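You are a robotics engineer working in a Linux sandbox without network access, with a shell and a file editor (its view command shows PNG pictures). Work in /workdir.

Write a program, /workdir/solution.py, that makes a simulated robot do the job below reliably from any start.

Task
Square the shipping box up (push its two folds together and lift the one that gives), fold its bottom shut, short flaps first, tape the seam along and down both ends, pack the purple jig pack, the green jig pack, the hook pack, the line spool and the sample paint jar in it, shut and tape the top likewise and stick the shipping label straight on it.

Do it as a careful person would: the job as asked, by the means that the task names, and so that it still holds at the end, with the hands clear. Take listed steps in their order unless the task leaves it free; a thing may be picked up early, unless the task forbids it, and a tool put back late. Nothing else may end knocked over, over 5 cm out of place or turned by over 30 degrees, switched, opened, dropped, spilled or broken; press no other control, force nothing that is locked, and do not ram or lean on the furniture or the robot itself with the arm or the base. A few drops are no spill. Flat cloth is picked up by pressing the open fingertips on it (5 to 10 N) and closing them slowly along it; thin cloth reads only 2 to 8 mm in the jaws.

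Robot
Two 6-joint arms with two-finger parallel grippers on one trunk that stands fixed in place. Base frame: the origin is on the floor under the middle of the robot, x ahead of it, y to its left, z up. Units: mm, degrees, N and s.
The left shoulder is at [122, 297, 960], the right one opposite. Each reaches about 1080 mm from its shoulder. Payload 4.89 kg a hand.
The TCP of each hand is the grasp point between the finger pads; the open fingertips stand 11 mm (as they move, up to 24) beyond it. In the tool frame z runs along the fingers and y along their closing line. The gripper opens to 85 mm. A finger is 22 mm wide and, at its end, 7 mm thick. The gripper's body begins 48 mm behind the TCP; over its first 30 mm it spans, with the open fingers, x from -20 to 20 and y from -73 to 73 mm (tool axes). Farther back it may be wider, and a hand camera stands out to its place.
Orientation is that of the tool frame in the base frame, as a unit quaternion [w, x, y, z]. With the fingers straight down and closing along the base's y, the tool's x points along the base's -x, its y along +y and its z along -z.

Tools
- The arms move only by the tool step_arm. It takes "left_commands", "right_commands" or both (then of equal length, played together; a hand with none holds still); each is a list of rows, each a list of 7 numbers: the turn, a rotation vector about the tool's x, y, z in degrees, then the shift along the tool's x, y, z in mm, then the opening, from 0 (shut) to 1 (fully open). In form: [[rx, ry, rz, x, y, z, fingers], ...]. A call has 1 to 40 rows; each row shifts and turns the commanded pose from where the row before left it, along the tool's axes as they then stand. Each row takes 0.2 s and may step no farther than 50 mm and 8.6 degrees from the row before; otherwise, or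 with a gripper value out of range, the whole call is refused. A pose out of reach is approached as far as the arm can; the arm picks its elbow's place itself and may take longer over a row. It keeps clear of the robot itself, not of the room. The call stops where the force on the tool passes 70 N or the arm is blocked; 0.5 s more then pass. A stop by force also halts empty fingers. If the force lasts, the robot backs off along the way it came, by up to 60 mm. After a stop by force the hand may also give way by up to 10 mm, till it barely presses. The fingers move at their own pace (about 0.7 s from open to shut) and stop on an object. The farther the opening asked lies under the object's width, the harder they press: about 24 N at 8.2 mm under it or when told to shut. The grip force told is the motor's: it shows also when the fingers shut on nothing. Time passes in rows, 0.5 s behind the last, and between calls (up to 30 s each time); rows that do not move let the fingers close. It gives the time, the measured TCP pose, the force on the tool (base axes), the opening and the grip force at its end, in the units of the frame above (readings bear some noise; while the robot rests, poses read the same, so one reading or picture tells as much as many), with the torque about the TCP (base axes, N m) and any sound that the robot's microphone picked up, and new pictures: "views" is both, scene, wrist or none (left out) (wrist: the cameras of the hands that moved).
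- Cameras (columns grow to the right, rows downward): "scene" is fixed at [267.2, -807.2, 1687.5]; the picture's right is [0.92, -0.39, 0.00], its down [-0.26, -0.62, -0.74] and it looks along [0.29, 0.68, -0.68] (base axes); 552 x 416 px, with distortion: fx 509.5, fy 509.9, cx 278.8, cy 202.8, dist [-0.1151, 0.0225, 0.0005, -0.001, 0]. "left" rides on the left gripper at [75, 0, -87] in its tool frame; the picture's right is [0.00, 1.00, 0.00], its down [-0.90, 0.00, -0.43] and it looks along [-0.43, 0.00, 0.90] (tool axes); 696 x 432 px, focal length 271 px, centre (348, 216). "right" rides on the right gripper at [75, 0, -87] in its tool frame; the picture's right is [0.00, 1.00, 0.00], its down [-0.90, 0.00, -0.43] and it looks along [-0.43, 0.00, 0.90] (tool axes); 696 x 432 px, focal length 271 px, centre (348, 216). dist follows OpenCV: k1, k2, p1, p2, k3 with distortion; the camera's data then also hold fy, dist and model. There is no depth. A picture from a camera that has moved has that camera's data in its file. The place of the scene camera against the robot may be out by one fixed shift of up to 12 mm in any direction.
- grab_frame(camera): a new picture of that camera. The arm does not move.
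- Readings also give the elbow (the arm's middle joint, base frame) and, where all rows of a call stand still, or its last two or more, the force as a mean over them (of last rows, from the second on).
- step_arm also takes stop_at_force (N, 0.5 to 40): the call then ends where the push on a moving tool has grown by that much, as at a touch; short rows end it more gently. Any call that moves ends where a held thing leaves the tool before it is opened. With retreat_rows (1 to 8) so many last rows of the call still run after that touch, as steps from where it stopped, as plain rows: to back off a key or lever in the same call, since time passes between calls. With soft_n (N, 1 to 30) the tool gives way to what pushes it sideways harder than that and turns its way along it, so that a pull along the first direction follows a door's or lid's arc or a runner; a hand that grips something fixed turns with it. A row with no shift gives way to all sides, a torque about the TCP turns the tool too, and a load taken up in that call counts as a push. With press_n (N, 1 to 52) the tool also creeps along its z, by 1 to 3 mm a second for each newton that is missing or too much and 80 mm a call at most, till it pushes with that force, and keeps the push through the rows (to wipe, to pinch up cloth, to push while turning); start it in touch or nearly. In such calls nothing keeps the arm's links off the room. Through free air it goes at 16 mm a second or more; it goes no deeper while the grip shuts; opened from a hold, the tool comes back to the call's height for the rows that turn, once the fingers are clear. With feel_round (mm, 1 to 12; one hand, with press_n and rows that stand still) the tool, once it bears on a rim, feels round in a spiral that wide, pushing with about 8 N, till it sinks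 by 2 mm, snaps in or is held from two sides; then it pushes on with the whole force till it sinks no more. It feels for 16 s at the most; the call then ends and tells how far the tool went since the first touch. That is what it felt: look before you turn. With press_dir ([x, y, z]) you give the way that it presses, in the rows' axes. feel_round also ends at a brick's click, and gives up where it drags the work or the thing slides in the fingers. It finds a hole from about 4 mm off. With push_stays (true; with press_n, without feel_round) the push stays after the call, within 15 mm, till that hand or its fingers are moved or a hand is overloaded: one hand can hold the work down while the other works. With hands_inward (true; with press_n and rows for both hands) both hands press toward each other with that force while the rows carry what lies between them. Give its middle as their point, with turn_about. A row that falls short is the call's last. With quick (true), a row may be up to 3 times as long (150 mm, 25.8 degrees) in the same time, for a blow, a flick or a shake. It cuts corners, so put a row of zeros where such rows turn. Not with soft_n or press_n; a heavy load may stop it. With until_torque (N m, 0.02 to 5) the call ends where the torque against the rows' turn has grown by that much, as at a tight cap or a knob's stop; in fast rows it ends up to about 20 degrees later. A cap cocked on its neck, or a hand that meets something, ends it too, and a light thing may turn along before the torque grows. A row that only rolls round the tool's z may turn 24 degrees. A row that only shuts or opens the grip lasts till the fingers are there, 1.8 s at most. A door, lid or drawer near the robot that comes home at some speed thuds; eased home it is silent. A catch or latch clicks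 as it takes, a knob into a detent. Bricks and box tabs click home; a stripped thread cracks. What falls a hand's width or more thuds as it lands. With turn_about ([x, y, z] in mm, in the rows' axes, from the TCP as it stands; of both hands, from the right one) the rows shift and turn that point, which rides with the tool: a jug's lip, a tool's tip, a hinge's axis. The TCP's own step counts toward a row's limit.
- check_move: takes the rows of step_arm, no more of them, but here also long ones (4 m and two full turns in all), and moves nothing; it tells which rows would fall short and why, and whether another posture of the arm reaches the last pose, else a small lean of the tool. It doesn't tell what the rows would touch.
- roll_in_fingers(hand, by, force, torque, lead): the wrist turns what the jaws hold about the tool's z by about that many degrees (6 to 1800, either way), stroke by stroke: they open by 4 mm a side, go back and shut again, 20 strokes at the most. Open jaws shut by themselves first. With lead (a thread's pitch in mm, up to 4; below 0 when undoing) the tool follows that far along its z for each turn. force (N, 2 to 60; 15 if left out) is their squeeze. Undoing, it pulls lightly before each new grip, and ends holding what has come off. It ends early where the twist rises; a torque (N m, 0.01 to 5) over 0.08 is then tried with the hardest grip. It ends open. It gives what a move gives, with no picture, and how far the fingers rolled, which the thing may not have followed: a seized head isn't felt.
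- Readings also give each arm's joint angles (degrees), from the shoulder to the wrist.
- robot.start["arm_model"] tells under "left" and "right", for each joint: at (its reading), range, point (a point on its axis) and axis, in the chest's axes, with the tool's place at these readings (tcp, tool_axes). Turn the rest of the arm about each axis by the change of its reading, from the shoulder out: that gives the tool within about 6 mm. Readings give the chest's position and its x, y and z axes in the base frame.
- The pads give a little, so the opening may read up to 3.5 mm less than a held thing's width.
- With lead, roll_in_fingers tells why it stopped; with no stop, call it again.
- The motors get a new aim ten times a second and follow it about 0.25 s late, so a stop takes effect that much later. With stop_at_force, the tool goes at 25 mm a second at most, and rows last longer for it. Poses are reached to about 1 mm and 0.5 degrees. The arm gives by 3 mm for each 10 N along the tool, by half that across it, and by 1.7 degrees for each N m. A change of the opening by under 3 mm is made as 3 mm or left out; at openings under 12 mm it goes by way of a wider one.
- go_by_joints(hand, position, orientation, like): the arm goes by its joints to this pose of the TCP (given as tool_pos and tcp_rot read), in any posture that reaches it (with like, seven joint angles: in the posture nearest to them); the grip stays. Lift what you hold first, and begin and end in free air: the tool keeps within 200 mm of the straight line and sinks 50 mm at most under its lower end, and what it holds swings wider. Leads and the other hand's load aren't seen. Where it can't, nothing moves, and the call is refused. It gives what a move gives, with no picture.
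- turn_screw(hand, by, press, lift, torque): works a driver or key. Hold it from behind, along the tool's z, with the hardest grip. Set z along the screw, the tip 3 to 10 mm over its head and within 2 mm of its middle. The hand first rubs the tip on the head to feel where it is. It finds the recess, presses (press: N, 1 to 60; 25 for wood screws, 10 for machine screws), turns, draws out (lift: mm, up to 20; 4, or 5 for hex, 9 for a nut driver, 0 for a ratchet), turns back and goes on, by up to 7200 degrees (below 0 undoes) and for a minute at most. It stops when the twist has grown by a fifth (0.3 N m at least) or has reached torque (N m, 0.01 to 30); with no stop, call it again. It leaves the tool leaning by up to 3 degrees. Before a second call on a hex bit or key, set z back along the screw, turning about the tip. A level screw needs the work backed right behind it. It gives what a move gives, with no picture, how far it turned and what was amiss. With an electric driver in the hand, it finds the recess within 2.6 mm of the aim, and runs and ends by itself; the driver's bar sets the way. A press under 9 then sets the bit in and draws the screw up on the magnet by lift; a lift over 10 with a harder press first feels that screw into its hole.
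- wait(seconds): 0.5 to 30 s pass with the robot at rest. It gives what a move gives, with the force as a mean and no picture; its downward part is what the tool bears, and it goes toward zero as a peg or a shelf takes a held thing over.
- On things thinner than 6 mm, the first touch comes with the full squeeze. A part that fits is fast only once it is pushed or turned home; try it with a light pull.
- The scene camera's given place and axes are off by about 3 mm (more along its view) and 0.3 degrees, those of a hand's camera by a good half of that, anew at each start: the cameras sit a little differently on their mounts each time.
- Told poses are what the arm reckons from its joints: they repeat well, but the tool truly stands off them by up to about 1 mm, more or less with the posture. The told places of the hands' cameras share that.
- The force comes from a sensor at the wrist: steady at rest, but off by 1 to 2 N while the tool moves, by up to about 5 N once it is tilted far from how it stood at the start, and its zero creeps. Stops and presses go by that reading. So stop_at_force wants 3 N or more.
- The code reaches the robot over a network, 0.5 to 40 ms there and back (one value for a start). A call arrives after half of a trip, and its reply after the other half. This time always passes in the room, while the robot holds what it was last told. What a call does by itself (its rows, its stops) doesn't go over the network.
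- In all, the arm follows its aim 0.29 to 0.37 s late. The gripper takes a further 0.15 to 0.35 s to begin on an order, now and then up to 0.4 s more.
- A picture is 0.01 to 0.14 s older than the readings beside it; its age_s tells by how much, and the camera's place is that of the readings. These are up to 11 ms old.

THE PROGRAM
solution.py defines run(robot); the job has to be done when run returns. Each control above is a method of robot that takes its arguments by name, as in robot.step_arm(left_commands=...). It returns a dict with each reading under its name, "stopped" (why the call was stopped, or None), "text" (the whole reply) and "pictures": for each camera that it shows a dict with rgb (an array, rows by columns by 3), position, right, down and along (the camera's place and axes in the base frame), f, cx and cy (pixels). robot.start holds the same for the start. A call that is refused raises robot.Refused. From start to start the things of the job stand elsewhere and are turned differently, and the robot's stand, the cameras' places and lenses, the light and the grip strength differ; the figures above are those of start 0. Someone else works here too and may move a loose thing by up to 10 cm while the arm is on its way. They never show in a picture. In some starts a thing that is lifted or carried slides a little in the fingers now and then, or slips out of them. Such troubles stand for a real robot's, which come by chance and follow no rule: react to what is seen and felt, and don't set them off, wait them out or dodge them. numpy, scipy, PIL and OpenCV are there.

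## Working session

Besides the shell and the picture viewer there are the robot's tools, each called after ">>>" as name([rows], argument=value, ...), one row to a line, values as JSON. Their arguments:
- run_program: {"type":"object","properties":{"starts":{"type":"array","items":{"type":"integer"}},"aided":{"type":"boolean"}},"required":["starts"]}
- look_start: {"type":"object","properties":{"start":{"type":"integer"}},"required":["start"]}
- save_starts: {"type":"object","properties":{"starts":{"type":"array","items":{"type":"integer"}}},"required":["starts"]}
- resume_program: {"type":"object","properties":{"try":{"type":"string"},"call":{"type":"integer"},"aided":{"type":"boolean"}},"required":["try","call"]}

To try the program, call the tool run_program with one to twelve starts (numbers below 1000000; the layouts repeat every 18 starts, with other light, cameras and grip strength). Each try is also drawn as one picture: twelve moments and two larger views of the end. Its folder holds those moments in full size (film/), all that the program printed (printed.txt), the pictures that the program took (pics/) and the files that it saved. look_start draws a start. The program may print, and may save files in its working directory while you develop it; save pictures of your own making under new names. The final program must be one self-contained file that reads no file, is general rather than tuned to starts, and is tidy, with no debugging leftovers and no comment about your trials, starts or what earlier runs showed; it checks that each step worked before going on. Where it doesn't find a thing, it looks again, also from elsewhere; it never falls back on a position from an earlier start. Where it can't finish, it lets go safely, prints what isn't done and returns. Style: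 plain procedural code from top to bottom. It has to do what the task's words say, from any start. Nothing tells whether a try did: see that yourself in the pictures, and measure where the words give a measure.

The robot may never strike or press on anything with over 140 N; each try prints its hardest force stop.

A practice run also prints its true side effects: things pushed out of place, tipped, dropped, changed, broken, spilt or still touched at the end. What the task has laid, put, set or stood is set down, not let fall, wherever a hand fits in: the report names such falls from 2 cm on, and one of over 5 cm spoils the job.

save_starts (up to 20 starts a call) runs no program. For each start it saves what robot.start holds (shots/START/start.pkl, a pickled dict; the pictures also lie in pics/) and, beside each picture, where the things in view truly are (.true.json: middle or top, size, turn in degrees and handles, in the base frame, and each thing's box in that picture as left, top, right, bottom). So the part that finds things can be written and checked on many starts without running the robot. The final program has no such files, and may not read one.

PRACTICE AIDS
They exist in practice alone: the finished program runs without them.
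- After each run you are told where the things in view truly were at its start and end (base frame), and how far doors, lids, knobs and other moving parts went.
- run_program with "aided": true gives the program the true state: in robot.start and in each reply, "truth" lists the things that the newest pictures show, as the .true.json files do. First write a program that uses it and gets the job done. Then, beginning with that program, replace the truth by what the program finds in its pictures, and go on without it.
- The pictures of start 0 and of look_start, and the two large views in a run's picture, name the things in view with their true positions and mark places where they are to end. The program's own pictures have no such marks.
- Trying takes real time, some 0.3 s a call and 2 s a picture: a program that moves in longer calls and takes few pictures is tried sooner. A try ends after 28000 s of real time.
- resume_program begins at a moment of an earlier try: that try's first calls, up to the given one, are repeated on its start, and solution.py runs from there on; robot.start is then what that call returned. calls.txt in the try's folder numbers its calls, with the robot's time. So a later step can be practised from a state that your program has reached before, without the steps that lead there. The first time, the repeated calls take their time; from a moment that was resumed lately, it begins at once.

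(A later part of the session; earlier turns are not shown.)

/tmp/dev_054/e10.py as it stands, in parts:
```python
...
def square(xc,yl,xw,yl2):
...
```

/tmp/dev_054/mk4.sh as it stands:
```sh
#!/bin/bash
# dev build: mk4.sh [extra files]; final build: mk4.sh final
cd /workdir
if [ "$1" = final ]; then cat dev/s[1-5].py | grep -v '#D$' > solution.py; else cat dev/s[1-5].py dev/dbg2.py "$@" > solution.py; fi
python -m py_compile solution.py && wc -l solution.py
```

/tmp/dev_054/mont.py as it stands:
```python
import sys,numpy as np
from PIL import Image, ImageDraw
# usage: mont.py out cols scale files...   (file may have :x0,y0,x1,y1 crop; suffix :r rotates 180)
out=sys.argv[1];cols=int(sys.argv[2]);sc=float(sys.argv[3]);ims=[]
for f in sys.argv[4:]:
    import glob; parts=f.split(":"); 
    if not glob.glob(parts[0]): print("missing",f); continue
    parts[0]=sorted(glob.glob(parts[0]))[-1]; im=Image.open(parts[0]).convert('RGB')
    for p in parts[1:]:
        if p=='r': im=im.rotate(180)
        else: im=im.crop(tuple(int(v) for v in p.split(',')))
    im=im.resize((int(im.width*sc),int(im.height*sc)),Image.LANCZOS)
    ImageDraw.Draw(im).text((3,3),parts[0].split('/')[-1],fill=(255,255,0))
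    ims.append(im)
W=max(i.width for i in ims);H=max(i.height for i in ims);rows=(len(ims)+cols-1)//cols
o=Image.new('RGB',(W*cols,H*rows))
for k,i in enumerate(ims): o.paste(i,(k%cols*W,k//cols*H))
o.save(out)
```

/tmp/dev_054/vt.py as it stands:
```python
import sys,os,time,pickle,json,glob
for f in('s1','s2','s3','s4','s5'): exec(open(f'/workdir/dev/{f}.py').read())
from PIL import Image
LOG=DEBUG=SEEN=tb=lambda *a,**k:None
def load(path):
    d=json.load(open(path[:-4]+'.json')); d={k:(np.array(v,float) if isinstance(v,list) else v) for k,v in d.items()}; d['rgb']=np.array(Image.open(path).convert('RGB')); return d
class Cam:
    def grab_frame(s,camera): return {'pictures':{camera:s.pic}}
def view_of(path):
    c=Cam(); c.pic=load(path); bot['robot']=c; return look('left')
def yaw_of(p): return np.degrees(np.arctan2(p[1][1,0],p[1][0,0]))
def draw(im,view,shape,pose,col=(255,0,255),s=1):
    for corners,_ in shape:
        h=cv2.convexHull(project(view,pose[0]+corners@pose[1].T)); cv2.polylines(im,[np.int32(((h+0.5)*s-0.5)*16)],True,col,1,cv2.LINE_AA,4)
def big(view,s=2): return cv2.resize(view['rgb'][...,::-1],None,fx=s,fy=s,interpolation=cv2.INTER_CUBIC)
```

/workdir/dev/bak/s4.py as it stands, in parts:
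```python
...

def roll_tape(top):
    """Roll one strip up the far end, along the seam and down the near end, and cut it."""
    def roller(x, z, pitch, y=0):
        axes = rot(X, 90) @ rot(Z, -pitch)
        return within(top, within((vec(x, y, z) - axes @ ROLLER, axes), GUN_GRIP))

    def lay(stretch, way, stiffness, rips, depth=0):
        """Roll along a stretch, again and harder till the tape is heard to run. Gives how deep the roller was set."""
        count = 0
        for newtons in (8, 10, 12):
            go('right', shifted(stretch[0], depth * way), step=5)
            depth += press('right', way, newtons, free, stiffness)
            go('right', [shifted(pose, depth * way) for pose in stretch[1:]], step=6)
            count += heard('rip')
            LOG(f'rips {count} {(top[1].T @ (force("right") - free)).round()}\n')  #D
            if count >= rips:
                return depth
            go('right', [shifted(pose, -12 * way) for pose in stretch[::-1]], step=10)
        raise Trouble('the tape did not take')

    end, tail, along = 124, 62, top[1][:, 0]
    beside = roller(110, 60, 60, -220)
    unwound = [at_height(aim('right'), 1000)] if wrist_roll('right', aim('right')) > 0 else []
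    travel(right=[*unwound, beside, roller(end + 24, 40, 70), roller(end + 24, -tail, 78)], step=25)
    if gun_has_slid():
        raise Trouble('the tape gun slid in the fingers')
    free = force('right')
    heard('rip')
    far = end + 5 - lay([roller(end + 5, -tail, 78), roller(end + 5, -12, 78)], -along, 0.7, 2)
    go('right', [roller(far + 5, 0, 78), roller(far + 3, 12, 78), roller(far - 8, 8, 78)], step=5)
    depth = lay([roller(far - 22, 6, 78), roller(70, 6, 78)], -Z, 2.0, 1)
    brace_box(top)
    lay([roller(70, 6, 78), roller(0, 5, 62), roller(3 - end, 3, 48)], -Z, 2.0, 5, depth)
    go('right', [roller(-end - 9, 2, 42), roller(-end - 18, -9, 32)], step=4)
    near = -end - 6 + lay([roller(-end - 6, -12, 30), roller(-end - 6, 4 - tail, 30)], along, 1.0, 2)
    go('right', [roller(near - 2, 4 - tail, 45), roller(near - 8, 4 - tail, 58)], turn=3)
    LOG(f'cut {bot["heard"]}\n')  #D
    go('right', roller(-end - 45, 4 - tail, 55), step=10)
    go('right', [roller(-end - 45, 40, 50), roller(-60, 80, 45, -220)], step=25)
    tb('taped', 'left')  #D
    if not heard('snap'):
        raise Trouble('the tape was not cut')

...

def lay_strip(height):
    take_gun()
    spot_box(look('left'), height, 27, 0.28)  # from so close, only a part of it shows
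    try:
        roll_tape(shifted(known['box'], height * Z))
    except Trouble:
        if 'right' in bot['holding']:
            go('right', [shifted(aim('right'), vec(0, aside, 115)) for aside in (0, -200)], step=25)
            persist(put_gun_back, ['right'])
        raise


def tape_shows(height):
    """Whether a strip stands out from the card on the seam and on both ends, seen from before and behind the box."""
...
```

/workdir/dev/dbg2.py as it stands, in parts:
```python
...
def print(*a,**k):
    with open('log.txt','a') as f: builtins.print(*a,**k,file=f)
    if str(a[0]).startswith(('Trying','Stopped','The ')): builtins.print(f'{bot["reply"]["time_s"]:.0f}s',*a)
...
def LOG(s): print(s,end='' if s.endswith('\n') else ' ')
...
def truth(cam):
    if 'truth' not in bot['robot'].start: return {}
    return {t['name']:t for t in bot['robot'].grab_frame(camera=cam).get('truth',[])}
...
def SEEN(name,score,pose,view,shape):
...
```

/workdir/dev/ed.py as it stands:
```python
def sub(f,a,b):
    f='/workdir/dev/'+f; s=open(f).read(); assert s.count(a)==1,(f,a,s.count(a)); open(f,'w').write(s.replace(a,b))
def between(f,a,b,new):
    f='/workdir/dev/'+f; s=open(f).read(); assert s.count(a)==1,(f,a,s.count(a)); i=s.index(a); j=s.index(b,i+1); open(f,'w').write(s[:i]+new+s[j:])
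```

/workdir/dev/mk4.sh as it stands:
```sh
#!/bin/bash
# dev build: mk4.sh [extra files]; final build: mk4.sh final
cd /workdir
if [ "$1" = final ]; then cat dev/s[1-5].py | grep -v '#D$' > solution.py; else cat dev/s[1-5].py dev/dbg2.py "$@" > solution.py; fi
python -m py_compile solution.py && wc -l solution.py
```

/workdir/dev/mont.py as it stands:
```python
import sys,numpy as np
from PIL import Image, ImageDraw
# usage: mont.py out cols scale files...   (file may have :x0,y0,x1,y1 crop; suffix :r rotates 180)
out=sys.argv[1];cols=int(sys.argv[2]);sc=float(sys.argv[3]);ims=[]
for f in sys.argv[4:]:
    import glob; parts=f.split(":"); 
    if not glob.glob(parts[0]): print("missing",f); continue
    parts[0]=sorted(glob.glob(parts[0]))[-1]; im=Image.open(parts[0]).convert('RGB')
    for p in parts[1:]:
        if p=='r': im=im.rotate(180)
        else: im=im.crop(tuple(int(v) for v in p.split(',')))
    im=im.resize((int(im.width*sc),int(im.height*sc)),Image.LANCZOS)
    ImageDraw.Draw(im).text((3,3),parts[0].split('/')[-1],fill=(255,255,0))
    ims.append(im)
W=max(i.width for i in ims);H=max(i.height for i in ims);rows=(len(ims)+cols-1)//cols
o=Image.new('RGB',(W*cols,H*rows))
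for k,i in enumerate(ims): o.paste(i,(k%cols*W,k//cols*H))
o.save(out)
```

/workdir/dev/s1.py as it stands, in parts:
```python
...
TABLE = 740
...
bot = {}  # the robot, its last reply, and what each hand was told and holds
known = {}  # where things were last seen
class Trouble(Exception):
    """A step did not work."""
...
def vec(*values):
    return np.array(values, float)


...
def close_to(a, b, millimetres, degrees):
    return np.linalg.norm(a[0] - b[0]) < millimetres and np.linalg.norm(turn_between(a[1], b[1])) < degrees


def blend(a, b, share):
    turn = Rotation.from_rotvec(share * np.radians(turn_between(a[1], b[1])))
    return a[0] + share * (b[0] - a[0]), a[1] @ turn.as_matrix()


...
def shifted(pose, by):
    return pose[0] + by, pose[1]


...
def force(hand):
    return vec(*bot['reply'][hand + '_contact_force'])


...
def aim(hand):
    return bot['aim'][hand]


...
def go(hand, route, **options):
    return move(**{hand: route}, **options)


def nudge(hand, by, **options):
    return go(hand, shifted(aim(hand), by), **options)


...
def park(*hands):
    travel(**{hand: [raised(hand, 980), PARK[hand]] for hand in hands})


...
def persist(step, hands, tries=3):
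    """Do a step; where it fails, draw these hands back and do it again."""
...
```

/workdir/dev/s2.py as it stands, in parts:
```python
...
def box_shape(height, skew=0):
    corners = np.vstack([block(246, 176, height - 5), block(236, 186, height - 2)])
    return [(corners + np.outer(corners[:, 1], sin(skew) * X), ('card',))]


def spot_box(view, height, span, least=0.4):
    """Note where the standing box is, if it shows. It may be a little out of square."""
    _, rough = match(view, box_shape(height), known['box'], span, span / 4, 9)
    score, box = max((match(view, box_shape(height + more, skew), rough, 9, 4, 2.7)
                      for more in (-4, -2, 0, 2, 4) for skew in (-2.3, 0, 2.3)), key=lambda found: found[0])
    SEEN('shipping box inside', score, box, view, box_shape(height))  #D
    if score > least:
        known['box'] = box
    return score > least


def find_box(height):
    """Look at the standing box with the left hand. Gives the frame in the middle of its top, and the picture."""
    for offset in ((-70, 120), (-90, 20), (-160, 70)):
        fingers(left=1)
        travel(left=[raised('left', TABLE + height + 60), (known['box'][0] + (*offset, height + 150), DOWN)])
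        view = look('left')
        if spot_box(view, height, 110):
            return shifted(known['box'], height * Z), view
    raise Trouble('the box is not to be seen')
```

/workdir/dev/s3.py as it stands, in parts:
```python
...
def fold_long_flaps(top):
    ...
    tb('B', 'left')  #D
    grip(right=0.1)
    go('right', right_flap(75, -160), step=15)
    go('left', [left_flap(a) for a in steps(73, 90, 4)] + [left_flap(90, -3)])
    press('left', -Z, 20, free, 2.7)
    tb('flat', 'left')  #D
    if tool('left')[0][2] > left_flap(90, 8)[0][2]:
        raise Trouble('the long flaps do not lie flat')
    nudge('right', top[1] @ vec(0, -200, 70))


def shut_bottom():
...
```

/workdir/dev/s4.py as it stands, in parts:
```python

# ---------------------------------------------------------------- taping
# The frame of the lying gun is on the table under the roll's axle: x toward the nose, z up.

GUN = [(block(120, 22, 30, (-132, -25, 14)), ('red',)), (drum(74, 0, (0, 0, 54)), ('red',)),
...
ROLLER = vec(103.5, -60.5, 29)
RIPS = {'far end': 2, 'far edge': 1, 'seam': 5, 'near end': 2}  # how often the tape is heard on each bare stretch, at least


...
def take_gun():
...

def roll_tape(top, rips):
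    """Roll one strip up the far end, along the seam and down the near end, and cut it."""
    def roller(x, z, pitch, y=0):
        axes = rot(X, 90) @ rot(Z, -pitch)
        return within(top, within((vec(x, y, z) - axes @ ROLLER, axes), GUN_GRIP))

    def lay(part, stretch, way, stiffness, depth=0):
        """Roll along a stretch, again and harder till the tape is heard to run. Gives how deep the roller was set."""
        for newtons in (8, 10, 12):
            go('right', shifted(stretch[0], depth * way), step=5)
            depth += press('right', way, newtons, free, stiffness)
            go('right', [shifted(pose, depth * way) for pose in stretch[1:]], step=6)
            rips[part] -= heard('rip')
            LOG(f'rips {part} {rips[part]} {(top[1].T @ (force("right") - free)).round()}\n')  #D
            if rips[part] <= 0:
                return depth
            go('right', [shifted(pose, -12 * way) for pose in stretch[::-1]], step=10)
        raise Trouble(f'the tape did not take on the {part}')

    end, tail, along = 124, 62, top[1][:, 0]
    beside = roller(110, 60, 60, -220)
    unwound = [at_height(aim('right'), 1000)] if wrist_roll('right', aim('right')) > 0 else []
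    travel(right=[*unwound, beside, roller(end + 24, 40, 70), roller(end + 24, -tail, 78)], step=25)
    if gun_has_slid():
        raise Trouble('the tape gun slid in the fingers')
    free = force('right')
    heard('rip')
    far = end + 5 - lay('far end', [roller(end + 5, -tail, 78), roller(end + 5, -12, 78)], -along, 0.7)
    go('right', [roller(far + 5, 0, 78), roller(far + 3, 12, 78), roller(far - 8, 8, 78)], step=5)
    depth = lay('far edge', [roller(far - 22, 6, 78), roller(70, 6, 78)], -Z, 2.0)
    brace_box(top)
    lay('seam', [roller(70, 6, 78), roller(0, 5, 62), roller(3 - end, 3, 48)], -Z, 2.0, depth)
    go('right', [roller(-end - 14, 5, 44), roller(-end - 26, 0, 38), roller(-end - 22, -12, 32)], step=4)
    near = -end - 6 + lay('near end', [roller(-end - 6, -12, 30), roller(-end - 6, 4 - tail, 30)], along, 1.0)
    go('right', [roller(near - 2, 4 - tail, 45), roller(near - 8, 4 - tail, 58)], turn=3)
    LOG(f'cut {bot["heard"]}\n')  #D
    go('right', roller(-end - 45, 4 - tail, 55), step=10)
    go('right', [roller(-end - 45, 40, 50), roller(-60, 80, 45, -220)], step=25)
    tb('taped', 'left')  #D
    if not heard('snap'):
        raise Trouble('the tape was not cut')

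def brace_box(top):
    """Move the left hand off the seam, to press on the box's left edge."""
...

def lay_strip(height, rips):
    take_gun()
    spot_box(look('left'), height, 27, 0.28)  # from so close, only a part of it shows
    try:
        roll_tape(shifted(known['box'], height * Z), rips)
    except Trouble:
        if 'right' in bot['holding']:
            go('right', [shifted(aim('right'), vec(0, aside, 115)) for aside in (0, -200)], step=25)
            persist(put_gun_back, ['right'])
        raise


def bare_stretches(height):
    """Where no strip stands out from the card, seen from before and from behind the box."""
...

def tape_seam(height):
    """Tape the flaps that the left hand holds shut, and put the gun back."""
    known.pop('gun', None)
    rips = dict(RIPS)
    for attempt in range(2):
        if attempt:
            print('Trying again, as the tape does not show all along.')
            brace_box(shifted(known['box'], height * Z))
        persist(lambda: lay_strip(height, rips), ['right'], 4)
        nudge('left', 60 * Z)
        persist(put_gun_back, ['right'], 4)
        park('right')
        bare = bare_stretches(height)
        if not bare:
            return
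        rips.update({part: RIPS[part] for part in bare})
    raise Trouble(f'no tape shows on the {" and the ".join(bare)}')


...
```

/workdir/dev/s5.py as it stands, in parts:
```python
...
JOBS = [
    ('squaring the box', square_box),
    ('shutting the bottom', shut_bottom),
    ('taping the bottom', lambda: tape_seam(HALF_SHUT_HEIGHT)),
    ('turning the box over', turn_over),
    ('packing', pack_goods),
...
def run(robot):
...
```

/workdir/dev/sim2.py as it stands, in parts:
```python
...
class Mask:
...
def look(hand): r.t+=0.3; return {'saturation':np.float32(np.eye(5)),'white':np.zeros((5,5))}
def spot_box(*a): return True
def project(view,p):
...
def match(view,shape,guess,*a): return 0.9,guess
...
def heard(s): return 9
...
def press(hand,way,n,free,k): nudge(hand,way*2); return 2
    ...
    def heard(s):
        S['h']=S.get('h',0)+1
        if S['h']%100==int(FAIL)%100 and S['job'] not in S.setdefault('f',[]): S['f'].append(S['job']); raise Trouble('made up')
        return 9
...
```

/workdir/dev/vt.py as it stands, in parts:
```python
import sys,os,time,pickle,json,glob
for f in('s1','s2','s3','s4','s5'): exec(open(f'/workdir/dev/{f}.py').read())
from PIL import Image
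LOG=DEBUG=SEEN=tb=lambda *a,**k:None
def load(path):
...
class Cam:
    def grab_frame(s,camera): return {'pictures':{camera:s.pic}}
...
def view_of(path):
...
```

>>> run_program(starts=[0,1,2,560], aided=true)

```text
start 0: the program ran to its end; ended at 371 s after 163 calls; force stops 0; side effects: none; picture: runs/072_start0/film.png
truly, at the start (base frame, mm): shipping box middle [774.0, 290.0, 742.0], turned -90.0 degrees; jig pack middle [697.0, 589.0, 754.0], turned 168.0 degrees; shipping box inside top [734.0, 290.0, 833.0], turned -90.0 degrees; jig pack middle [698.0, 499.0, 754.0], turned -4.0 degrees; hook pack middle [681.0, -78.0, 752.0], turned -58.0 degrees; line spool middle [656.0, -291.0, 752.0], turned 163.0 degrees; sample paint jar middle [837.0, 708.0, 767.0], turned 7.0 degrees; shipping label middle [909.0, 542.0, 815.0], turned -121.0 degrees; shipping box left bottom flap middle [687.0, 320.0, 749.0], turned to 0.0 degrees (shut 90.0, open 0.0); shipping box front bottom flap middle [683.0, 290.0, 742.0], turned to 0.0 degrees (shut 90.0, open 0.0); shipping box back bottom flap middle [683.0, 110.0, 752.0], turned to 0.0 degrees (shut 90.0, open 0.0); shipping box right bottom flap middle [687.0, 80.0, 745.0], turned to -0.0 degrees (shut 90.0, open 0.0); shipping box left wall middle [774.0, 320.0, 749.0], turned to 2.0 degrees (shut 90.0, open 0.0); label feeder middle [924.0, 533.0, 777.0], turned -121.0 degrees; shipping box right wall middle [774.0, 80.0, 745.0], turned to 2.0 degrees (shut 90.0, open 0.0); shipping box back wall middle [774.0, 110.0, 752.0], turned to 178.0 degrees (shut 90.0, open 0.0)
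truly, at the end (base frame, mm): shipping box middle [719.0, 32.0, 876.0], turned -11.0 degrees; jig pack middle [697.0, 589.0, 754.0], turned 168.0 degrees; shipping box inside top [736.0, 122.0, 916.0], turned -11.0 degrees; hook pack middle [681.0, -79.0, 752.0], turned -58.0 degrees; line spool middle [656.0, -291.0, 752.0], turned 163.0 degrees; shipping box front bottom flap middle [727.0, 77.0, 922.0], turned to 90.1 degrees (shut 90.0, open 0.0); shipping box back wall middle [761.0, 211.0, 876.0], turned to 92.1 degrees (shut 90.0, open 0.0); shipping box left bottom flap middle [664.0, 135.0, 918.0], turned to 90.0 degrees (shut 90.0, open 0.0); shipping box back bottom flap middle [752.0, 166.0, 922.0], turned to 90.3 degrees (shut 90.0, open 0.0); shipping box front top flap middle [719.0, 33.0, 785.0], turned to 0.7 degrees (shut 90.0, open 0.0); shipping box left wall middle [620.0, 146.0, 876.0], turned to 87.9 degrees (shut 90.0, open 0.0); shipping box right bottom flap middle [815.0, 108.0, 918.0], turned to 90.0 degrees (shut 90.0, open 0.0)
truly, parts that move: shipping box left bottom flap turns from 90 (shut) to 0 (open) degrees: 0 at the start, -0.7 to 134.8 on the way, 90 at the end; shipping box front bottom flap turns from 90 (shut) to 0 (open) degrees: 0 at the start, -1.4 to 90.3 on the way, 90.1 at the end; shipping box back bottom flap turns from 90 (shut) to 0 (open) degrees: 0 at the start, 0 to 90.3 on the way, 90.3 at the end; shipping box right bottom flap turns from 90 (shut) to 0 (open) degrees: -0 at the start, -0.3 to 135.6 on the way, 90 at the end; shipping box left wall turns from 90 (shut) to 0 (open) degrees: 2 at the start, 2 to 133.4 on the way, 87.9 at the end; shipping box right wall turns from 90 (shut) to 0 (open) degrees: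 2 at the start, 2 to 133.4 on the way, 87.9 at the end; shipping box back wall turns from 90 (shut) to 0 (open) degrees: 178 at the start, 46.6 to 178 on the way, 92.1 at the end; shipping box left top flap turns from 90 (shut) to 0 (open) degrees: 0 at the start, 0 to 0 on the way, 0 at the end
253s Trying again, as made up at the near end.
371s The box is packed, taped and labelled.

start 1: the program ran to its end; ended at 363 s after 161 calls; force stops 0; side effects: none; picture: runs/072_start1/film.png
truly, at the start (base frame, mm): jig pack middle [730.0, 520.0, 754.0], turned -19.0 degrees; shipping box inside top [784.0, 290.0, 833.0], turned -90.0 degrees; jig pack middle [847.0, 668.0, 754.0], turned -112.0 degrees; hook pack middle [715.0, -82.0, 752.0], turned -61.0 degrees; line spool middle [676.0, -223.0, 752.0], turned 5.0 degrees; sample paint jar middle [751.0, 643.0, 767.0], turned 153.0 degrees; shipping label middle [907.0, 498.0, 815.0], turned -87.0 degrees; shipping box back bottom flap middle [733.0, 110.0, 752.0], turned to 0.0 degrees (shut 90.0, open 0.0); shipping box right bottom flap middle [737.0, 80.0, 745.0], turned to -0.0 degrees (shut 90.0, open 0.0); shipping box back wall middle [824.0, 110.0, 752.0], turned to 178.0 degrees (shut 90.0, open 0.0); shipping box front bottom flap middle [733.0, 290.0, 742.0], turned to 0.0 degrees (shut 90.0, open 0.0)
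truly, at the end (base frame, mm): shipping box middle [722.0, 34.0, 876.0], turned -11.0 degrees; jig pack middle [730.0, 520.0, 754.0], turned -19.0 degrees; shipping box inside top [740.0, 124.0, 916.0], turned -11.0 degrees; jig pack middle [847.0, 668.0, 754.0], turned -112.0 degrees; hook pack middle [715.0, -82.0, 752.0], turned -61.0 degrees; line spool middle [676.0, -223.0, 752.0], turned 5.0 degrees; sample paint jar middle [751.0, 643.0, 767.0], turned 153.0 degrees; shipping label middle [907.0, 498.0, 815.0], turned -87.0 degrees; shipping box front bottom flap middle [731.0, 78.0, 922.0], turned to 90.2 degrees (shut 90.0, open 0.0); shipping box back wall middle [764.0, 212.0, 876.0], turned to 92.1 degrees (shut 90.0, open 0.0); shipping box left bottom flap middle [668.0, 136.0, 918.0], turned to 90.0 degrees (shut 90.0, open 0.0); shipping box back bottom flap middle [755.0, 168.0, 922.0], turned to 90.2 degrees (shut 90.0, open 0.0); shipping box front top flap middle [722.0, 34.0, 785.0], turned to 1.1 degrees (shut 90.0, open 0.0); shipping box left wall middle [624.0, 147.0, 876.0], turned to 87.9 degrees (shut 90.0, open 0.0); shipping box right bottom flap middle [818.0, 110.0, 918.0], turned to 90.0 degrees (shut 90.0, open 0.0); label feeder middle [925.0, 499.0, 777.0], turned -87.0 degrees
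truly, parts that move: shipping box back bottom flap turns from 90 (shut) to 0 (open) degrees: 0 at the start, -0.1 to 90.3 on the way, 90.2 at the end; shipping box right bottom flap turns from 90 (shut) to 0 (open) degrees: -0 at the start, -0.2 to 134.8 on the way, 90 at the end; shipping box back wall turns from 90 (shut) to 0 (open) degrees: 178 at the start, 46.9 to 178 on the way, 92.1 at the end; shipping box front bottom flap turns from 90 (shut) to 0 (open) degrees: 0 at the start, -1.4 to 90.3 on the way, 90.2 at the end; shipping box left bottom flap turns from 90 (shut) to 0 (open) degrees: 0 at the start, -0.1 to 134.8 on the way, 90 at the end; shipping box left wall turns from 90 (shut) to 0 (open) degrees: 2 at the start, 2 to 133.1 on the way, 87.9 at the end; shipping box left top flap turns from 90 (shut) to 0 (open) degrees: 0 at the start, 0 to 0 on the way, 0 at the end; shipping box front top flap turns from 90 (shut) to 0 (open) degrees: 0 at the start, 0 to 1.1 on the way, 1.1 at the end
246s Trying again, as made up in the seam.
363s The box is packed, taped and labelled.

start 2: the program ran to its end; ended at 435 s after 195 calls; force stops 0; side effects: none; picture: runs/072_start2/film.png
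truly, at the start (base frame, mm): shipping box middle [774.0, 240.0, 742.0], turned -90.0 degrees; jig pack middle [678.0, 467.0, 754.0], turned 28.0 degrees; shipping box inside top [734.0, 240.0, 833.0], turned -90.0 degrees; jig pack middle [813.0, 642.0, 754.0], turned 81.0 degrees; hook pack middle [719.0, -104.0, 752.0], turned 116.0 degrees; line spool middle [735.0, -250.0, 752.0], turned -3.0 degrees; sample paint jar middle [702.0, 561.0, 767.0], turned -33.0 degrees; shipping label middle [830.0, 459.0, 815.0], turned -102.0 degrees; label feeder middle [848.0, 455.0, 777.0], turned -102.0 degrees; shipping box back bottom flap middle [683.0, 60.0, 752.0], turned to 0.0 degrees (shut 90.0, open 0.0); shipping box right bottom flap middle [687.0, 30.0, 745.0], turned to -0.0 degrees (shut 90.0, open 0.0); shipping box left bottom flap middle [687.0, 270.0, 749.0], turned to 0.0 degrees (shut 90.0, open 0.0)
truly, at the end (base frame, mm): shipping box middle [720.0, 32.0, 876.0], turned -11.0 degrees; jig pack middle [678.0, 467.0, 754.0], turned 28.0 degrees; shipping box inside top [738.0, 122.0, 916.0], turned -11.0 degrees; jig pack middle [813.0, 642.0, 754.0], turned 81.0 degrees; hook pack middle [717.0, -129.0, 752.0], turned 114.0 degrees; line spool middle [735.0, -250.0, 752.0], turned -3.0 degrees; sample paint jar middle [702.0, 561.0, 767.0], turned -33.0 degrees; shipping label middle [830.0, 459.0, 815.0], turned -102.0 degrees; shipping box front bottom flap middle [729.0, 77.0, 922.0], turned to 90.2 degrees (shut 90.0, open 0.0); shipping box back wall middle [762.0, 211.0, 876.0], turned to 92.1 degrees (shut 90.0, open 0.0); label feeder middle [848.0, 455.0, 777.0], turned -102.0 degrees; shipping box left bottom flap middle [666.0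, 134.0, 918.0], turned to 90.0 degrees (shut 90.0, open 0.0); shipping box back bottom flap middle [753.0, 166.0, 922.0], turned to 90.3 degrees (shut 90.0, open 0.0); shipping box front top flap middle [720.0, 32.0, 785.0], turned to 0.8 degrees (shut 90.0, open 0.0); shipping box left wall middle [621.0, 145.0, 876.0], turned to 87.9 degrees (shut 90.0, open 0.0); shipping box right bottom flap middle [816.0, 108.0, 918.0], turned to 90.0 degrees (shut 90.0, open 0.0)
truly, parts that move: shipping box back bottom flap turns from 90 (shut) to 0 (open) degrees: 0 at the start, 0 to 90.3 on the way, 90.3 at the end; shipping box right bottom flap turns from 90 (shut) to 0 (open) degrees: -0 at the start, -0.7 to 135.1 on the way, 90 at the end; shipping box left bottom flap turns from 90 (shut) to 0 (open) degrees: 0 at the start, -0.4 to 135.6 on the way, 90 at the end; shipping box left wall turns from 90 (shut) to 0 (open) degrees: 2 at the start, 2 to 133.1 on the way, 87.9 at the end; shipping box front bottom flap turns from 90 (shut) to 0 (open) degrees: 0 at the start, -1.4 to 90.3 on the way, 90.2 at the end; shipping box left top flap turns from 90 (shut) to 0 (open) degrees: 0 at the start, 0 to 0 on the way, -0 at the end; shipping box front top flap turns from 90 (shut) to 0 (open) degrees: 0 at the start, 0 to 1.2 on the way, 0.8 at the end; shipping box back wall turns from 90 (shut) to 0 (open) degrees: 178 at the start, 46.9 to 178 on the way, 92.1 at the end
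237s Trying again, as the tape did not take on the far end.
304s Trying again, as made up at the far edge.
435s The box is packed, taped and labelled.

start 560: the program ran to its end; ended at 398 s after 188 calls; force stops 0; side effects: none; picture: runs/072_start560/film.png
truly, at the start (base frame, mm): shipping box middle [774.0, 240.0, 742.0], turned -90.0 degrees; jig pack middle [678.0, 467.0, 754.0], turned 28.0 degrees; shipping box inside top [734.0, 240.0, 833.0], turned -90.0 degrees; jig pack middle [813.0, 642.0, 754.0], turned 81.0 degrees; hook pack middle [719.0, -104.0, 752.0], turned 116.0 degrees; line spool middle [735.0, -250.0, 752.0], turned -3.0 degrees; sample paint jar middle [702.0, 561.0, 767.0], turned -33.0 degrees; shipping label middle [830.0, 459.0, 815.0], turned -102.0 degrees; shipping box back bottom flap middle [683.0, 60.0, 752.0], turned to 0.0 degrees (shut 90.0, open 0.0); shipping box back wall middle [774.0, 60.0, 752.0], turned to 178.0 degrees (shut 90.0, open 0.0); shipping box left bottom flap middle [687.0, 270.0, 749.0], turned to 0.0 degrees (shut 90.0, open 0.0); label feeder middle [848.0, 455.0, 777.0], turned -102.0 degrees; shipping box front bottom flap middle [683.0, 240.0, 742.0], turned to 0.0 degrees (shut 90.0, open 0.0); shipping box left wall middle [774.0, 270.0, 749.0], turned to 2.0 degrees (shut 90.0, open 0.0); shipping box back top flap middle [865.0, 60.0, 752.0], turned to 0.0 degrees (shut 90.0, open 0.0); shipping box left top flap middle [861.0, 270.0, 749.0], turned to 0.0 degrees (shut 90.0, open 0.0)
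truly, at the end (base frame, mm): shipping box middle [664.0, 47.0, 876.0], turned -22.0 degrees; jig pack middle [678.0, 467.0, 754.0], turned 28.0 degrees; shipping box inside top [699.0, 132.0, 916.0], turned -22.0 degrees; jig pack middle [813.0, 642.0, 754.0], turned 81.0 degrees; line spool middle [735.0, -250.0, 752.0], turned -3.0 degrees; sample paint jar middle [702.0, 561.0, 767.0], turned -33.0 degrees; shipping label middle [830.0, 459.0, 815.0], turned -102.0 degrees; shipping box back bottom flap middle [723.0, 172.0, 922.0], turned to 90.0 degrees (shut 90.0, open 0.0); shipping box back wall middle [740.0, 215.0, 876.0], turned to 92.1 degrees (shut 90.0, open 0.0); shipping box right bottom flap middle [773.0, 103.0, 918.0], turned to 89.7 degrees (shut 90.0, open 0.0); shipping box left bottom flap middle [631.0, 158.0, 918.0], turned to 89.7 degrees (shut 90.0, open 0.0); shipping box front bottom flap middle [682.0, 89.0, 922.0], turned to 89.9 degrees (shut 90.0, open 0.0); red tape gun middle [961.0, -188.0, 769.0], turned -8.0 degrees; shipping box right wall middle [815.0, 85.0, 876.0], turned to 87.9 degrees (shut 90.0, open 0.0); shipping box left wall middle [589.0, 177.0, 876.0], turned to 87.9 degrees (shut 90.0, open 0.0); shipping box back top flap middle [740.0, 214.0, 785.0], turned to 0.8 degrees (shut 90.0, open 0.0)
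truly, parts that move: shipping box back bottom flap turns from 90 (shut) to 0 (open) degrees: 0 at the start, 0 to 90.3 on the way, 90 at the end; shipping box back wall turns from 90 (shut) to 0 (open) degrees: 178 at the start, 45.9 to 178 on the way, 92.1 at the end; shipping box left bottom flap turns from 90 (shut) to 0 (open) degrees: 0 at the start, -0.9 to 133.1 on the way, 89.7 at the end; shipping box front bottom flap turns from 90 (shut) to 0 (open) degrees: 0 at the start, -1.5 to 90.3 on the way, 89.9 at the end; shipping box left wall turns from 90 (shut) to 0 (open) degrees: 2 at the start, 2 to 134.1 on the way, 87.9 at the end; shipping box back top flap turns from 90 (shut) to 0 (open) degrees: 0 at the start, -0.2 to 0.8 on the way, 0.8 at the end; shipping box left top flap turns from 90 (shut) to 0 (open) degrees: 0 at the start, 0 to 0 on the way, -0 at the end; shipping box front top flap turns from 90 (shut) to 0 (open) degrees: 0 at the start, 0 to 2 on the way, 1.3 at the end
252s Trying again, as made up in the seam.
282s Trying again, as the tape gun slipped out of the right hand.
337s Trying again, as the right hand found nothing to press on.
393s Stopped, as the right hand found nothing to press on. Not done: taping the bottom.
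```

```bash
cd /workdir && for s in 0 1 2 560; do echo "#### $s"; sed -n '/^== 2/,$p' runs/072_start$s/log.txt | grep -v "tape gun 0\|^seat\|left the tool\|brace" | cut -c1-130; done; grep -n "lay\|roll_tape\|brace" runs/072_start560/trace.txt | sed -n '20,200p' | cut -c1-215 | sed 's/ T[0-9.]* o[0-9.]* g[0-9]* |/ |/'
```

```text
#### 0
== 2 t=166.0 
[box inside 0.48 [735. 116.] -12 err [ 1. -4.] 0.4]
4.3@0.0 7.4@5.3 rips far end 0 [ 5.  0. -1.]
9.9@0.0 rips far edge -1 [2. 0. 9.]
12.8@0.0 8.2@-2.4 rips seam -2 [2. 1. 6.]
2.3@0.0 6.1@5.7 6.9@7.5 seat 0.92
Trying again, as made up at the near end.
[box inside 0.41 [742. 119.] -11 err [ 6. -3.] -0.3]
2.3@0.0 3.4@6.0 7.9@12.0 rips far end -1 [ 4. -0. -1.]
10.4@0.0 9.0@-1.2 rips far edge -3 [1. 0. 9.]
8.9@0.0 rips seam -9 [1. 1. 7.]
7.8@0.0 rips near end 0 [-7.  2.  1.]
cut heard: snap
taped t=329 l[-1,0,20]o47 r[0,0,-5]o24 bB:90 th:88 fB:90 in[737, 122, 916]y-11 lB:90 rB:90
[box inside 0.65 [738. 118.] -11 err [ 2. -4.] -0.3]
tape shares [(0.95), (1.0), (1.0)]
The box is packed, taped and labelled.
#### 1
== 2 t=166.5 
[box inside 0.46 [741. 120.] -11 err [3. 0.] -0.4]
5.1@0.0 7.5@4.2 rips far end 1 [ 4. -0. -2.]
7.6@0.0 9.5@3.4 rips far end 0 [ 6. -0. -1.]
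10.5@0.0 8.6@-1.2 rips far edge -1 [ 2. -0. 10.]
10.9@0.0 10.0@-1.5 seat 0.95
Trying again, as made up in the seam.
[box inside 0.42 [745. 120.] -11 err [ 6. -4.] 0.1]
1.1@0.0 4.1@6.0 9.2@11.6 rips far end -1 [ 5.  0. -2.]
8.3@0.0 rips far edge -3 [ 1. -0.  8.]
7.7@0.0 rips seam -7 [ 1. -0.  7.]
7.8@0.0 rips near end 0 [-7.  1.  1.]
cut heard: snap
taped t=321 l[1,1,20]o46 r[1,1,-4]o23 bB:90 th:88 fB:90 in[740, 124, 916]y-11 lB:90 rB:90
[box inside 0.64 [742. 125.] -11 err [2. 1.] -0.1]
tape shares [(0.95), (1.0), (1.0)]
The box is packed, taped and labelled.
#### 2
== 2 t=170.0 
[box inside 0.48 [738. 115.] -13 err [-0. -5.] -2.4]
3.7@0.0 7.8@6.0 rips far end 2 [ 6.  0. -1.]
7.1@0.0 11.1@4.1 rips far end 2 [ 7.  1. -1.]
10.2@0.0 11.5@2.6 rips far end 2 [ 7. -0. -1.]
Trying again, as the tape did not take on the far end.
[box inside 0.48 [737. 119.] -11 err [0. 0.] -0.2]
4.6@0.0 6.9@4.8 rips far end 1 [ 5. -0. -1.]
7.1@0.0 10.9@4.2 rips far end 0 [ 7. -0. -1.]
6.0@0.0 7.6@1.0 seat 0.98
Trying again, as made up at the far edge.
[box inside 0.47 [737. 115.] -14 err [-0. -4.] -2.6]
2.3@0.0 6.1@6.0 9.2@8.7 rips far end 0 [ 6. -0. -1.]
6.5@0.0 6.5@0.8 7.9@1.5 rips far edge 0 [ 1. -1.  8.]
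7.0@0.0 rips seam -2 [ 0. -1.  8.]
2.4@0.0 7.6@5.6 rips near end 0 [-7. -1.  2.]
cut heard: snap
taped t=394 l[-2,1,20]o46 r[-1,-2,-3]o24 bB:90 th:88 fB:90 in[738, 122, 916]y-11 lB:90 rB:90
[box inside 0.62 [739. 119.] -12 err [ 1. -3.] -0.5]
tape shares [(0.9), (1.0), (1.0)]
The box is packed, taped and labelled.
#### 560
== 2 t=169.8 
[box inside 0.58 [743. 120.] -12 err [ 7. -1.] -0.3]
2.9@0.0 4.5@6.0 7.9@11.0 rips far end 1 [ 5. -1. -2.]
6.6@0.0 10.4@4.9 rips far end 0 [ 5. -1. -2.]
10.7@0.0 9.4@-1.3 rips far edge -1 [ 1. -0.  8.]
8.0@0.0 seat 0.95
Trying again, as made up in the seam.
[box inside 0.43 [738. 116.] -12 err [ 2. -6.] 0.5]
Trying again, as the tape gun slipped out of the right hand.
[box inside 0.44 [739. 116.] -12 err [ 3. -7.] -0.2]
3.0@0.0 4.6@6.0 4.4@10.9 4.3@16.0 3.5@21.2 seat 0.97
Trying again, as the right hand found nothing to press on.
[box inside 0.40 [722. 118.] -17 err [ 8. -9.] 0.6]
0.5@0.0 3.2@6.0 4.4@12.0 4.6@17.2 4.4@22.0 seat 0.98
Stopped, as the right hand found nothing to press on. Not done: taping the bottom.
stopped t=393 l[2,2,6]o44 r[-1,1,0]o51 bB:90 th:88 fB:90 in[699, 132, 916]y-22 lB:90
87:234.2 lay:796 | [742,208,947] d[0.0,0.8,9.0] a0.2 F[1,2,21] | [683,135,1124] d[-1.4,-1.0,2.6] a0.9 F[0,1,2] T0.4 o23.6 g23 heard: rip, rip, rip, rip
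88:238.4 lay_strip:848 | [742,208,947] d[-0.1,0.8,9.2] a0.3 F[-1,2,22] | [684,-64,1237] d[0.5,0.7,0.3] a0.3 F[-1,1,-5] T0.2 o23.6 g22 heard: snap
102:282.1 roll_tape:807 | [742,208,947] d[-0.1,0.9,9.8] a0.2 F[2,2,4] | [852,-169,929] d[-25.0,-259.9,-133.4] a88.0 F[-1,1,0] T0.2 o0.0 g19 stopped in row 6 (right hand): the held thing left the tool; 
111:315.4 roll_tape:807 | [742,208,947] d[0.1,0.1,0.0] a0.1 F[2,2,5] | [878,89,1063] d[0.5,-0.7,0.2] a0.0 F[-1,1,-4] T0.1 o24.4 g22 
112:317.0 lay:794 | [742,208,947] d[-0.1,0.1,0.0] a0.1 F[1,2,6] | [860,92,1063] d[0.6,-1.2,0.3] a0.6 F[2,0,-5] T0.4 o24.0 g22 
113:318.1 lay:795 | [742,208,947] d[0.2,0.1,0.0] a0.2 F[1,2,6] | [855,93,1063] d[1.8,-1.9,0.7] a0.8 F[4,-1,-5] T0.4 o24.0 g22 
114:319.2 lay:795 | [742,208,947] d[0.3,0.0,0.0] a0.2 F[1,2,6] | [851,94,1064] d[1.9,-1.3,1.2] a0.6 F[4,0,-5] T0.4 o24.0 g22 
115:320.3 lay:795 | [742,208,947] d[0.3,0.1,0.0] a0.2 F[0,3,6] | [846,95,1063] d[2.1,-1.6,0.4] a0.7 F[4,-1,-4] T0.5 o24.0 g22 
116:321.4 lay:795 | [742,208,947] d[0.3,0.1,0.0] a0.2 F[1,2,6] | [840,97,1063] d[1.2,-0.9,0.7] a0.4 F[3,0,-5] T0.3 o24.0 g22 
117:324.7 lay_strip:848 | [742,208,947] d[0.5,0.0,0.0] a0.0 F[1,2,5] | [839,-103,1178] d[0.6,-0.7,0.6] a0.2 F[0,2,-5] T0.2 o24.0 g22 
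131:371.8 roll_tape:807 | [742,208,947] d[0.5,0.1,0.0] a0.1 F[2,1,6] | [859,78,1064] d[0.6,-0.4,1.5] a0.2 F[-1,1,-4] T0.1 o23.6 g22 
132:373.3 lay:794 | [742,208,947] d[0.5,0.1,0.0] a0.0 F[2,1,6] | [841,84,1065] d[0.3,0.1,2.2] a0.2 F[0,1,-5] T0.1 o23.6 g22 
133:374.4 lay:795 | [742,208,947] d[0.4,0.1,0.0] a0.0 F[1,1,6] | [836,85,1064] d[1.3,-0.6,1.7] a0.8 F[2,0,-5] T0.4 o23.6 g22 
134:375.5 lay:795 | [742,208,947] d[0.1,0.3,0.0] a0.0 F[0,2,6] | [831,86,1065] d[2.3,-1.3,2.0] a1.0 F[3,-1,-5] T0.5 o23.6 g22 
135:376.6 lay:795 | [742,208,947] d[0.1,0.3,0.0] a0.2 F[0,2,6] | [826,88,1065] d[1.8,-1.2,2.7] a0.9 F[4,-1,-5] T0.6 o23.6 g22 
136:377.8 lay:795 | [742,208,947] d[0.2,0.5,0.0] a0.2 F[1,2,6] | [821,90,1064] d[1.7,-0.8,1.6] a0.8 F[3,-1,-4] T0.4 o23.6 g22 
137:381.1 lay_strip:848 | [742,208,947] d[0.3,0.3,0.0] a0.0 F[1,3,5] | [819,-110,1180] d[-0.0,-0.4,2.2] a0.2 F[-1,1,-5] T0.1 o23.6 g22 
```

```bash
cd /workdir && python - <<'E'
import glob,re,numpy as np
pat=re.compile(r'\[box inside ([\d.]+) \[(\d+)\. +(\d+)\.\] (-?\d+)(?: err \[ *(-?\d+)\. +(-?\d+)\.\] (-?[\d.]+))?')
for f in sorted(glob.glob('runs/06[4-9]*/log.txt')+glob.glob('runs/07*/log.txt')):
    L=open(f).read().split('\n'); job=None; last=None; done=set()
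    for i,l in enumerate(L):
        if l.startswith('=='): job=l.split()[1]
        m=pat.search(l)
        if not m: continue
        v=[float(x) if x else None for x in m.groups()]
        if job in '15': last=v
        elif job in '26' and job not in done and last and v[4] is not None:
            done.add(job); tr=np.array([v[1]-v[4],v[2]-v[5],v[3]-v[6]])
            print(f[5:17],job,'pre err',last[4:],' pre-truth_now',np.round(np.array(last[1:4])-tr,1),' close err',v[4:])
E
ls runs/072_start2/seen*inside*; python dev/mont.py /tmp/m.png 2 1 $(ls runs/072_start2/seen*inside* | sed -n '2,3p') $(ls runs/065_start205/seen*inside* | tail -6 | head -2)
```

```text
064_start11/ 2 pre err [2.0, 2.0, -0.2]  pre-truth_now [2.  9.  1.1]  close err [4.0, -2.0, 0.1]
064_start11/ 6 pre err [-4.0, 3.0, 0.2]  pre-truth_now [-5.   7.   0.3]  close err [-1.0, 1.0, -0.7]
064_start14/ 2 pre err [2.0, -2.0, -0.5]  pre-truth_now [ 1.   8.  -0.4]  close err [3.0, -3.0, -0.4]
064_start3/l 2 pre err [-0.0, 1.0, 0.3]  pre-truth_now [ 0.  10.   1.7]  close err [-0.0, -1.0, 0.7]
064_start3/l 6 pre err [-7.0, 1.0, 0.3]  pre-truth_now [-7.   5.  -0.1]  close err [-6.0, 1.0, -0.1]
064_start9/l 2 pre err [1.0, -0.0, -0.4]  pre-truth_now [0.  9.  1.5]  close err [2.0, 0.0, -0.5]
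064_start9/l 6 pre err [-5.0, 1.0, 0.2]  pre-truth_now [-6.   6.   0.3]  close err [-4.0, 0.0, -0.7]
065_start199 2 pre err [-0.0, -3.0, 0.2]  pre-truth_now [1. 7. 1.]  close err [2.0, -3.0, 0.0]
065_start199 6 pre err [-5.0, -3.0, -0.6]  pre-truth_now [-6.   4.  -0.9]  close err [-5.0, -3.0, -0.9]
065_start200 2 pre err [3.0, 0.0, 0.6]  pre-truth_now [ 3.  10.   1.5]  close err [3.0, 1.0, 0.5]
065_start200 6 pre err [-4.0, 2.0, 0.2]  pre-truth_now [-5.   5.  -0.2]  close err [-2.0, 1.0, -0.2]
065_start204 2 pre err [5.0, -1.0, -0.5]  pre-truth_now [ 4.   7.  -0.1]  close err [2.0, -1.0, -0.1]
065_start204 6 pre err [-3.0, 0.0, 0.2]  pre-truth_now [-5.   4.  -0.2]  close err [-3.0, 1.0, -0.2]
065_start205 2 pre err [2.0, -1.0, -0.2]  pre-truth_now [1.  9.  1.2]  close err [2.0, -2.0, 0.2]
065_start205 6 pre err [-6.0, 1.0, 0.4]  pre-truth_now [-6.   6.   0.2]  close err [-4.0, 2.0, 2.2]
065_start208 2 pre err [4.0, 0.0, 0.8]  pre-truth_now [4.  8.  1.2]  close err [4.0, -0.0, 0.2]
065_start208 6 pre err [-2.0, 1.0, -0.0]  pre-truth_now [-5.   4.   0.3]  close err [-2.0, 0.0, -0.7]
065_start214 2 pre err [2.0, -3.0, 0.5]  pre-truth_now [3.  9.  1.3]  close err [3.0, -2.0, 0.3]
065_start214 6 pre err [-3.0, -1.0, -0.4]  pre-truth_now [-5.   6.   0.3]  close err [-4.0, -0.0, -0.7]
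071_start560 2 pre err [8.0, -1.0, -0.5]  pre-truth_now [7.  5.  1.8]  close err [7.0, -1.0, -0.2]
071_start578 2 pre err [3.0, 0.0, -0.1]  pre-truth_now [3.  8.  0.7]  close err [3.0, -0.0, -0.3]
072_start0/l 2 pre err [0.0, -3.0, -0.4]  pre-truth_now [2.  8.  2.4]  close err [1.0, -4.0, 0.4]
072_start1/l 2 pre err [1.0, 1.0, 0.2]  pre-truth_now [ 1.  10.   0.6]  close err [3.0, 0.0, -0.4]
072_start2/l 2 pre err [1.0, -2.0, -0.0]  pre-truth_now [1.  7.  0.6]  close err [-0.0, -5.0, -2.4]
072_start560 2 pre err [8.0, -0.0, -0.2]  pre-truth_now [9.  8.  1.7]  close err [7.0, -1.0, -0.3]
runs/072_start2/seen_02_inside.jpg
runs/072_start2/seen_03_inside.jpg
runs/072_start2/seen_06_inside.jpg
runs/072_start2/seen_10_inside.jpg
runs/072_start2/seen_14_inside.jpg
runs/072_start2/seen_16_inside.jpg
```

```bash
cd /workdir && python - <<'E'
exec(open('dev/ed.py').read())
sub('s4.py',"def roll_tape(top, rips):","def roll_tape(top):")
between('s4.py',"    def lay(part, stretch","    end, tail, along",'''    def lay(stretch, way, stiffness, rips, depth=0):
        """Roll along a stretch, again and harder till the tape is heard to run. Gives how deep the roller was set."""
        for newtons in (8, 10, 12):
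            go('right', shifted(stretch[0], depth * way), step=5)
            depth += press('right', way, newtons, free, stiffness)
            go('right', [shifted(pose, depth * way) for pose in stretch[1:]], step=6)
            rips -= heard('rip')
            LOG(f'rips {-rips} {(top[1].T @ (force("right") - free)).round()} {GUNOFF()}\\n')  #D
            if rips <= 0:
                return depth
            go('right', [shifted(pose, -12 * way) for pose in stretch[::-1]], step=10)
        raise Trouble('the tape did not take')

''')
sub('s4.py',"lay('far end', [roller(end + 5, -tail, 78), roller(end + 5, -12, 78)], -along, 0.7)","lay([roller(end + 5, -tail, 78), roller(end + 5, -12, 78)], -along, 0.7, 2)")
sub('s4.py',"lay('far edge', [roller(far - 22, 6, 78), roller(70, 6, 78)], -Z, 2.0)","lay([roller(far - 22, 6, 78), roller(70, 6, 78)], -Z, 2.0, 1)")
sub('s4.py',"lay('seam', [roller(70, 6, 78), roller(0, 5, 62), roller(3 - end, 3, 48)], -Z, 2.0, depth)","lay([roller(70, 6, 78), roller(0, 5, 62), roller(3 - end, 3, 48)], -Z, 2.0, 6, depth)")
sub('s4.py',"lay('near end', [roller(-end - 6, -12, 30), roller(-end - 6, 4 - tail, 30)], along, 1.0)","lay([roller(-end - 6, -12, 30), roller(-end - 6, 4 - tail, 30)], along, 1.0, 2)")
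sub('s4.py',"RIPS = {'far end': 2, 'far edge': 1, 'seam': 5, 'near end': 2}  # how often the tape is heard on each bare stretch, at least\n","")
between('s4.py',"def lay_strip(height, rips):","    except Trouble:",'''def lay_strip(height):
    if aim('left')[0][2] > TABLE + height + 32:
        brace_box(shifted(known['box'], height * Z))
    take_gun()
    press('left', -Z, 20, np.zeros(3), 2.5)  # a stop of the other arm ends this push
    box = spot_box(look('left'), height, 27, 0.28)
    if box:  # from so close, only a part of it shows, so the picture counts for little unless the box has slid
        known['box'] = blend(known['box'], box, 0.3 if close_to(known['box'], box, 14, 4) else 1)
    LOG(f'use {known["box"][0][:2].round()} {BOXERR()}\\n')  #D
    try:
        roll_tape(shifted(known['box'], height * Z))
''')
between('s4.py',"def tape_seam(height):","\n\n# ------",'''def tape_seam(height):
    """Tape the flaps that the left hand holds shut, and put the gun back."""
    known.pop('gun', None)
    for _ in range(2):
        persist(lambda: lay_strip(height), ['right'], 5)
        nudge('left', 60 * Z)
        persist(put_gun_back, ['right'], 4)
        park('right')
        bare = bare_stretches(height)
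        if not bare:
            return
        print(f'No tape shows on the {" and the ".join(bare)}.')
    raise Trouble('the tape does not hold all along')
''')
between('s2.py',"def spot_box(view","def find_box",'''def spot_box(view, height, span, least=0.4):
    """The frame on the table under the standing box, which may be a little out of square."""
    _, rough = match(view, box_shape(height), known['box'], span, span / 4, 9)
    score, box = max((match(view, box_shape(height + more, skew), rough, 9, 4, 2.7)
                      for more in (-4, -2, 0, 2, 4) for skew in (-2.3, 0, 2.3)), key=lambda found: found[0])
    SEEN('shipping box inside', score, box, view, box_shape(height))  #D
    return box if score > least else None


''')
sub('s2.py',"""        if spot_box(view, height, 110):
            return shifted(known['box'], height * Z), view
""","""        box = spot_box(view, height, 110)
        if box:
            known['box'] = box
            return shifted(box, height * Z), view
""")
sub('s3.py',"    nudge('right', top[1] @ vec(0, -200, 70))\n","    nudge('right', top[1] @ vec(0, -200, 70))\n    known['box'] = shifted(known['box'], top[1] @ (-6.5 * Y))  # the held flap draws the box after it\n")
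sub('sim2.py',"def spot_box(*a): return True","def spot_box(*a): return known['box']\nGUNOFF=BOXERR=lambda:''")
open('dev/dbg2.py','a').write('''def BOXERR():
    t=[t for t in bot.get('truth',[]) if t['name']=='shipping box inside']
    if not t: return ''
    bot['tbox']=t[0]; b=known['box']
    return f"err {(b[1].T@(b[0]-t[0]['top']))[:2].round()} {(np.degrees(np.arctan2(b[1][1,0],b[1][0,0]))-t[0]['yaw']+90)%180-90:.1f}"
def GUNOFF():
    T=truth('right'); g=T.get('red tape gun'); b=bot.get('tbox')
    if not g or not b: return ''
    return f"gun y {(vec(*g['centre'])-b['top'])@known['box'][1][:,1]:.1f}"
''')
E
grep -n "spot_box" dev/vreg.py dev/vt.py; grep -h "^[-0-9.@ ]*rips [0-9]* " runs/06[4-9]*/log.txt | sed 's/.*rips //' | cut -d' ' -f1 | sort -n | uniq -c; python dev/sim2.py 2 | head -2;  FAIL=3 python dev/sim2.py 2 | head -4
cat > dev/x2.py <<'E'
JOBS[3:]=[]
E
dev/mk4.sh dev/x2.py
```

```text
dev/vreg.py:16:    if 'inside' in name: known['box']=shifted(turned(want,3),vec(7,-8,0)); spot_box(v,h,110 if v['position'][2]>TABLE+h+200 else 27)
      9 0
     21 1
     87 2
     40 3
     10 4
     26 6
     19 7
The box is packed, taped and labelled.
2 [0, 81, 143, 235, 270, 426, 466, 558] 637 263
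Trying again, as made up.
Trying again, as made up.
The box is packed, taped and labelled.
2 [0, 81, 143, 272, 307, 463, 503, 632] 711 297
1330 solution.py
```

```bash
cd /workdir && sed -i "s/; spot_box(v,h,110 if v\['position'\]\[2\]>TABLE+h+200 else 27)/; known['box']=spot_box(v,h,110 if v['position'][2]>TABLE+h+200 else 27) or known['box']/" dev/vreg.py && dev/mk4.sh && cp dev/s[1-5].py dev/bak/
```

```text
1329 solution.py
```

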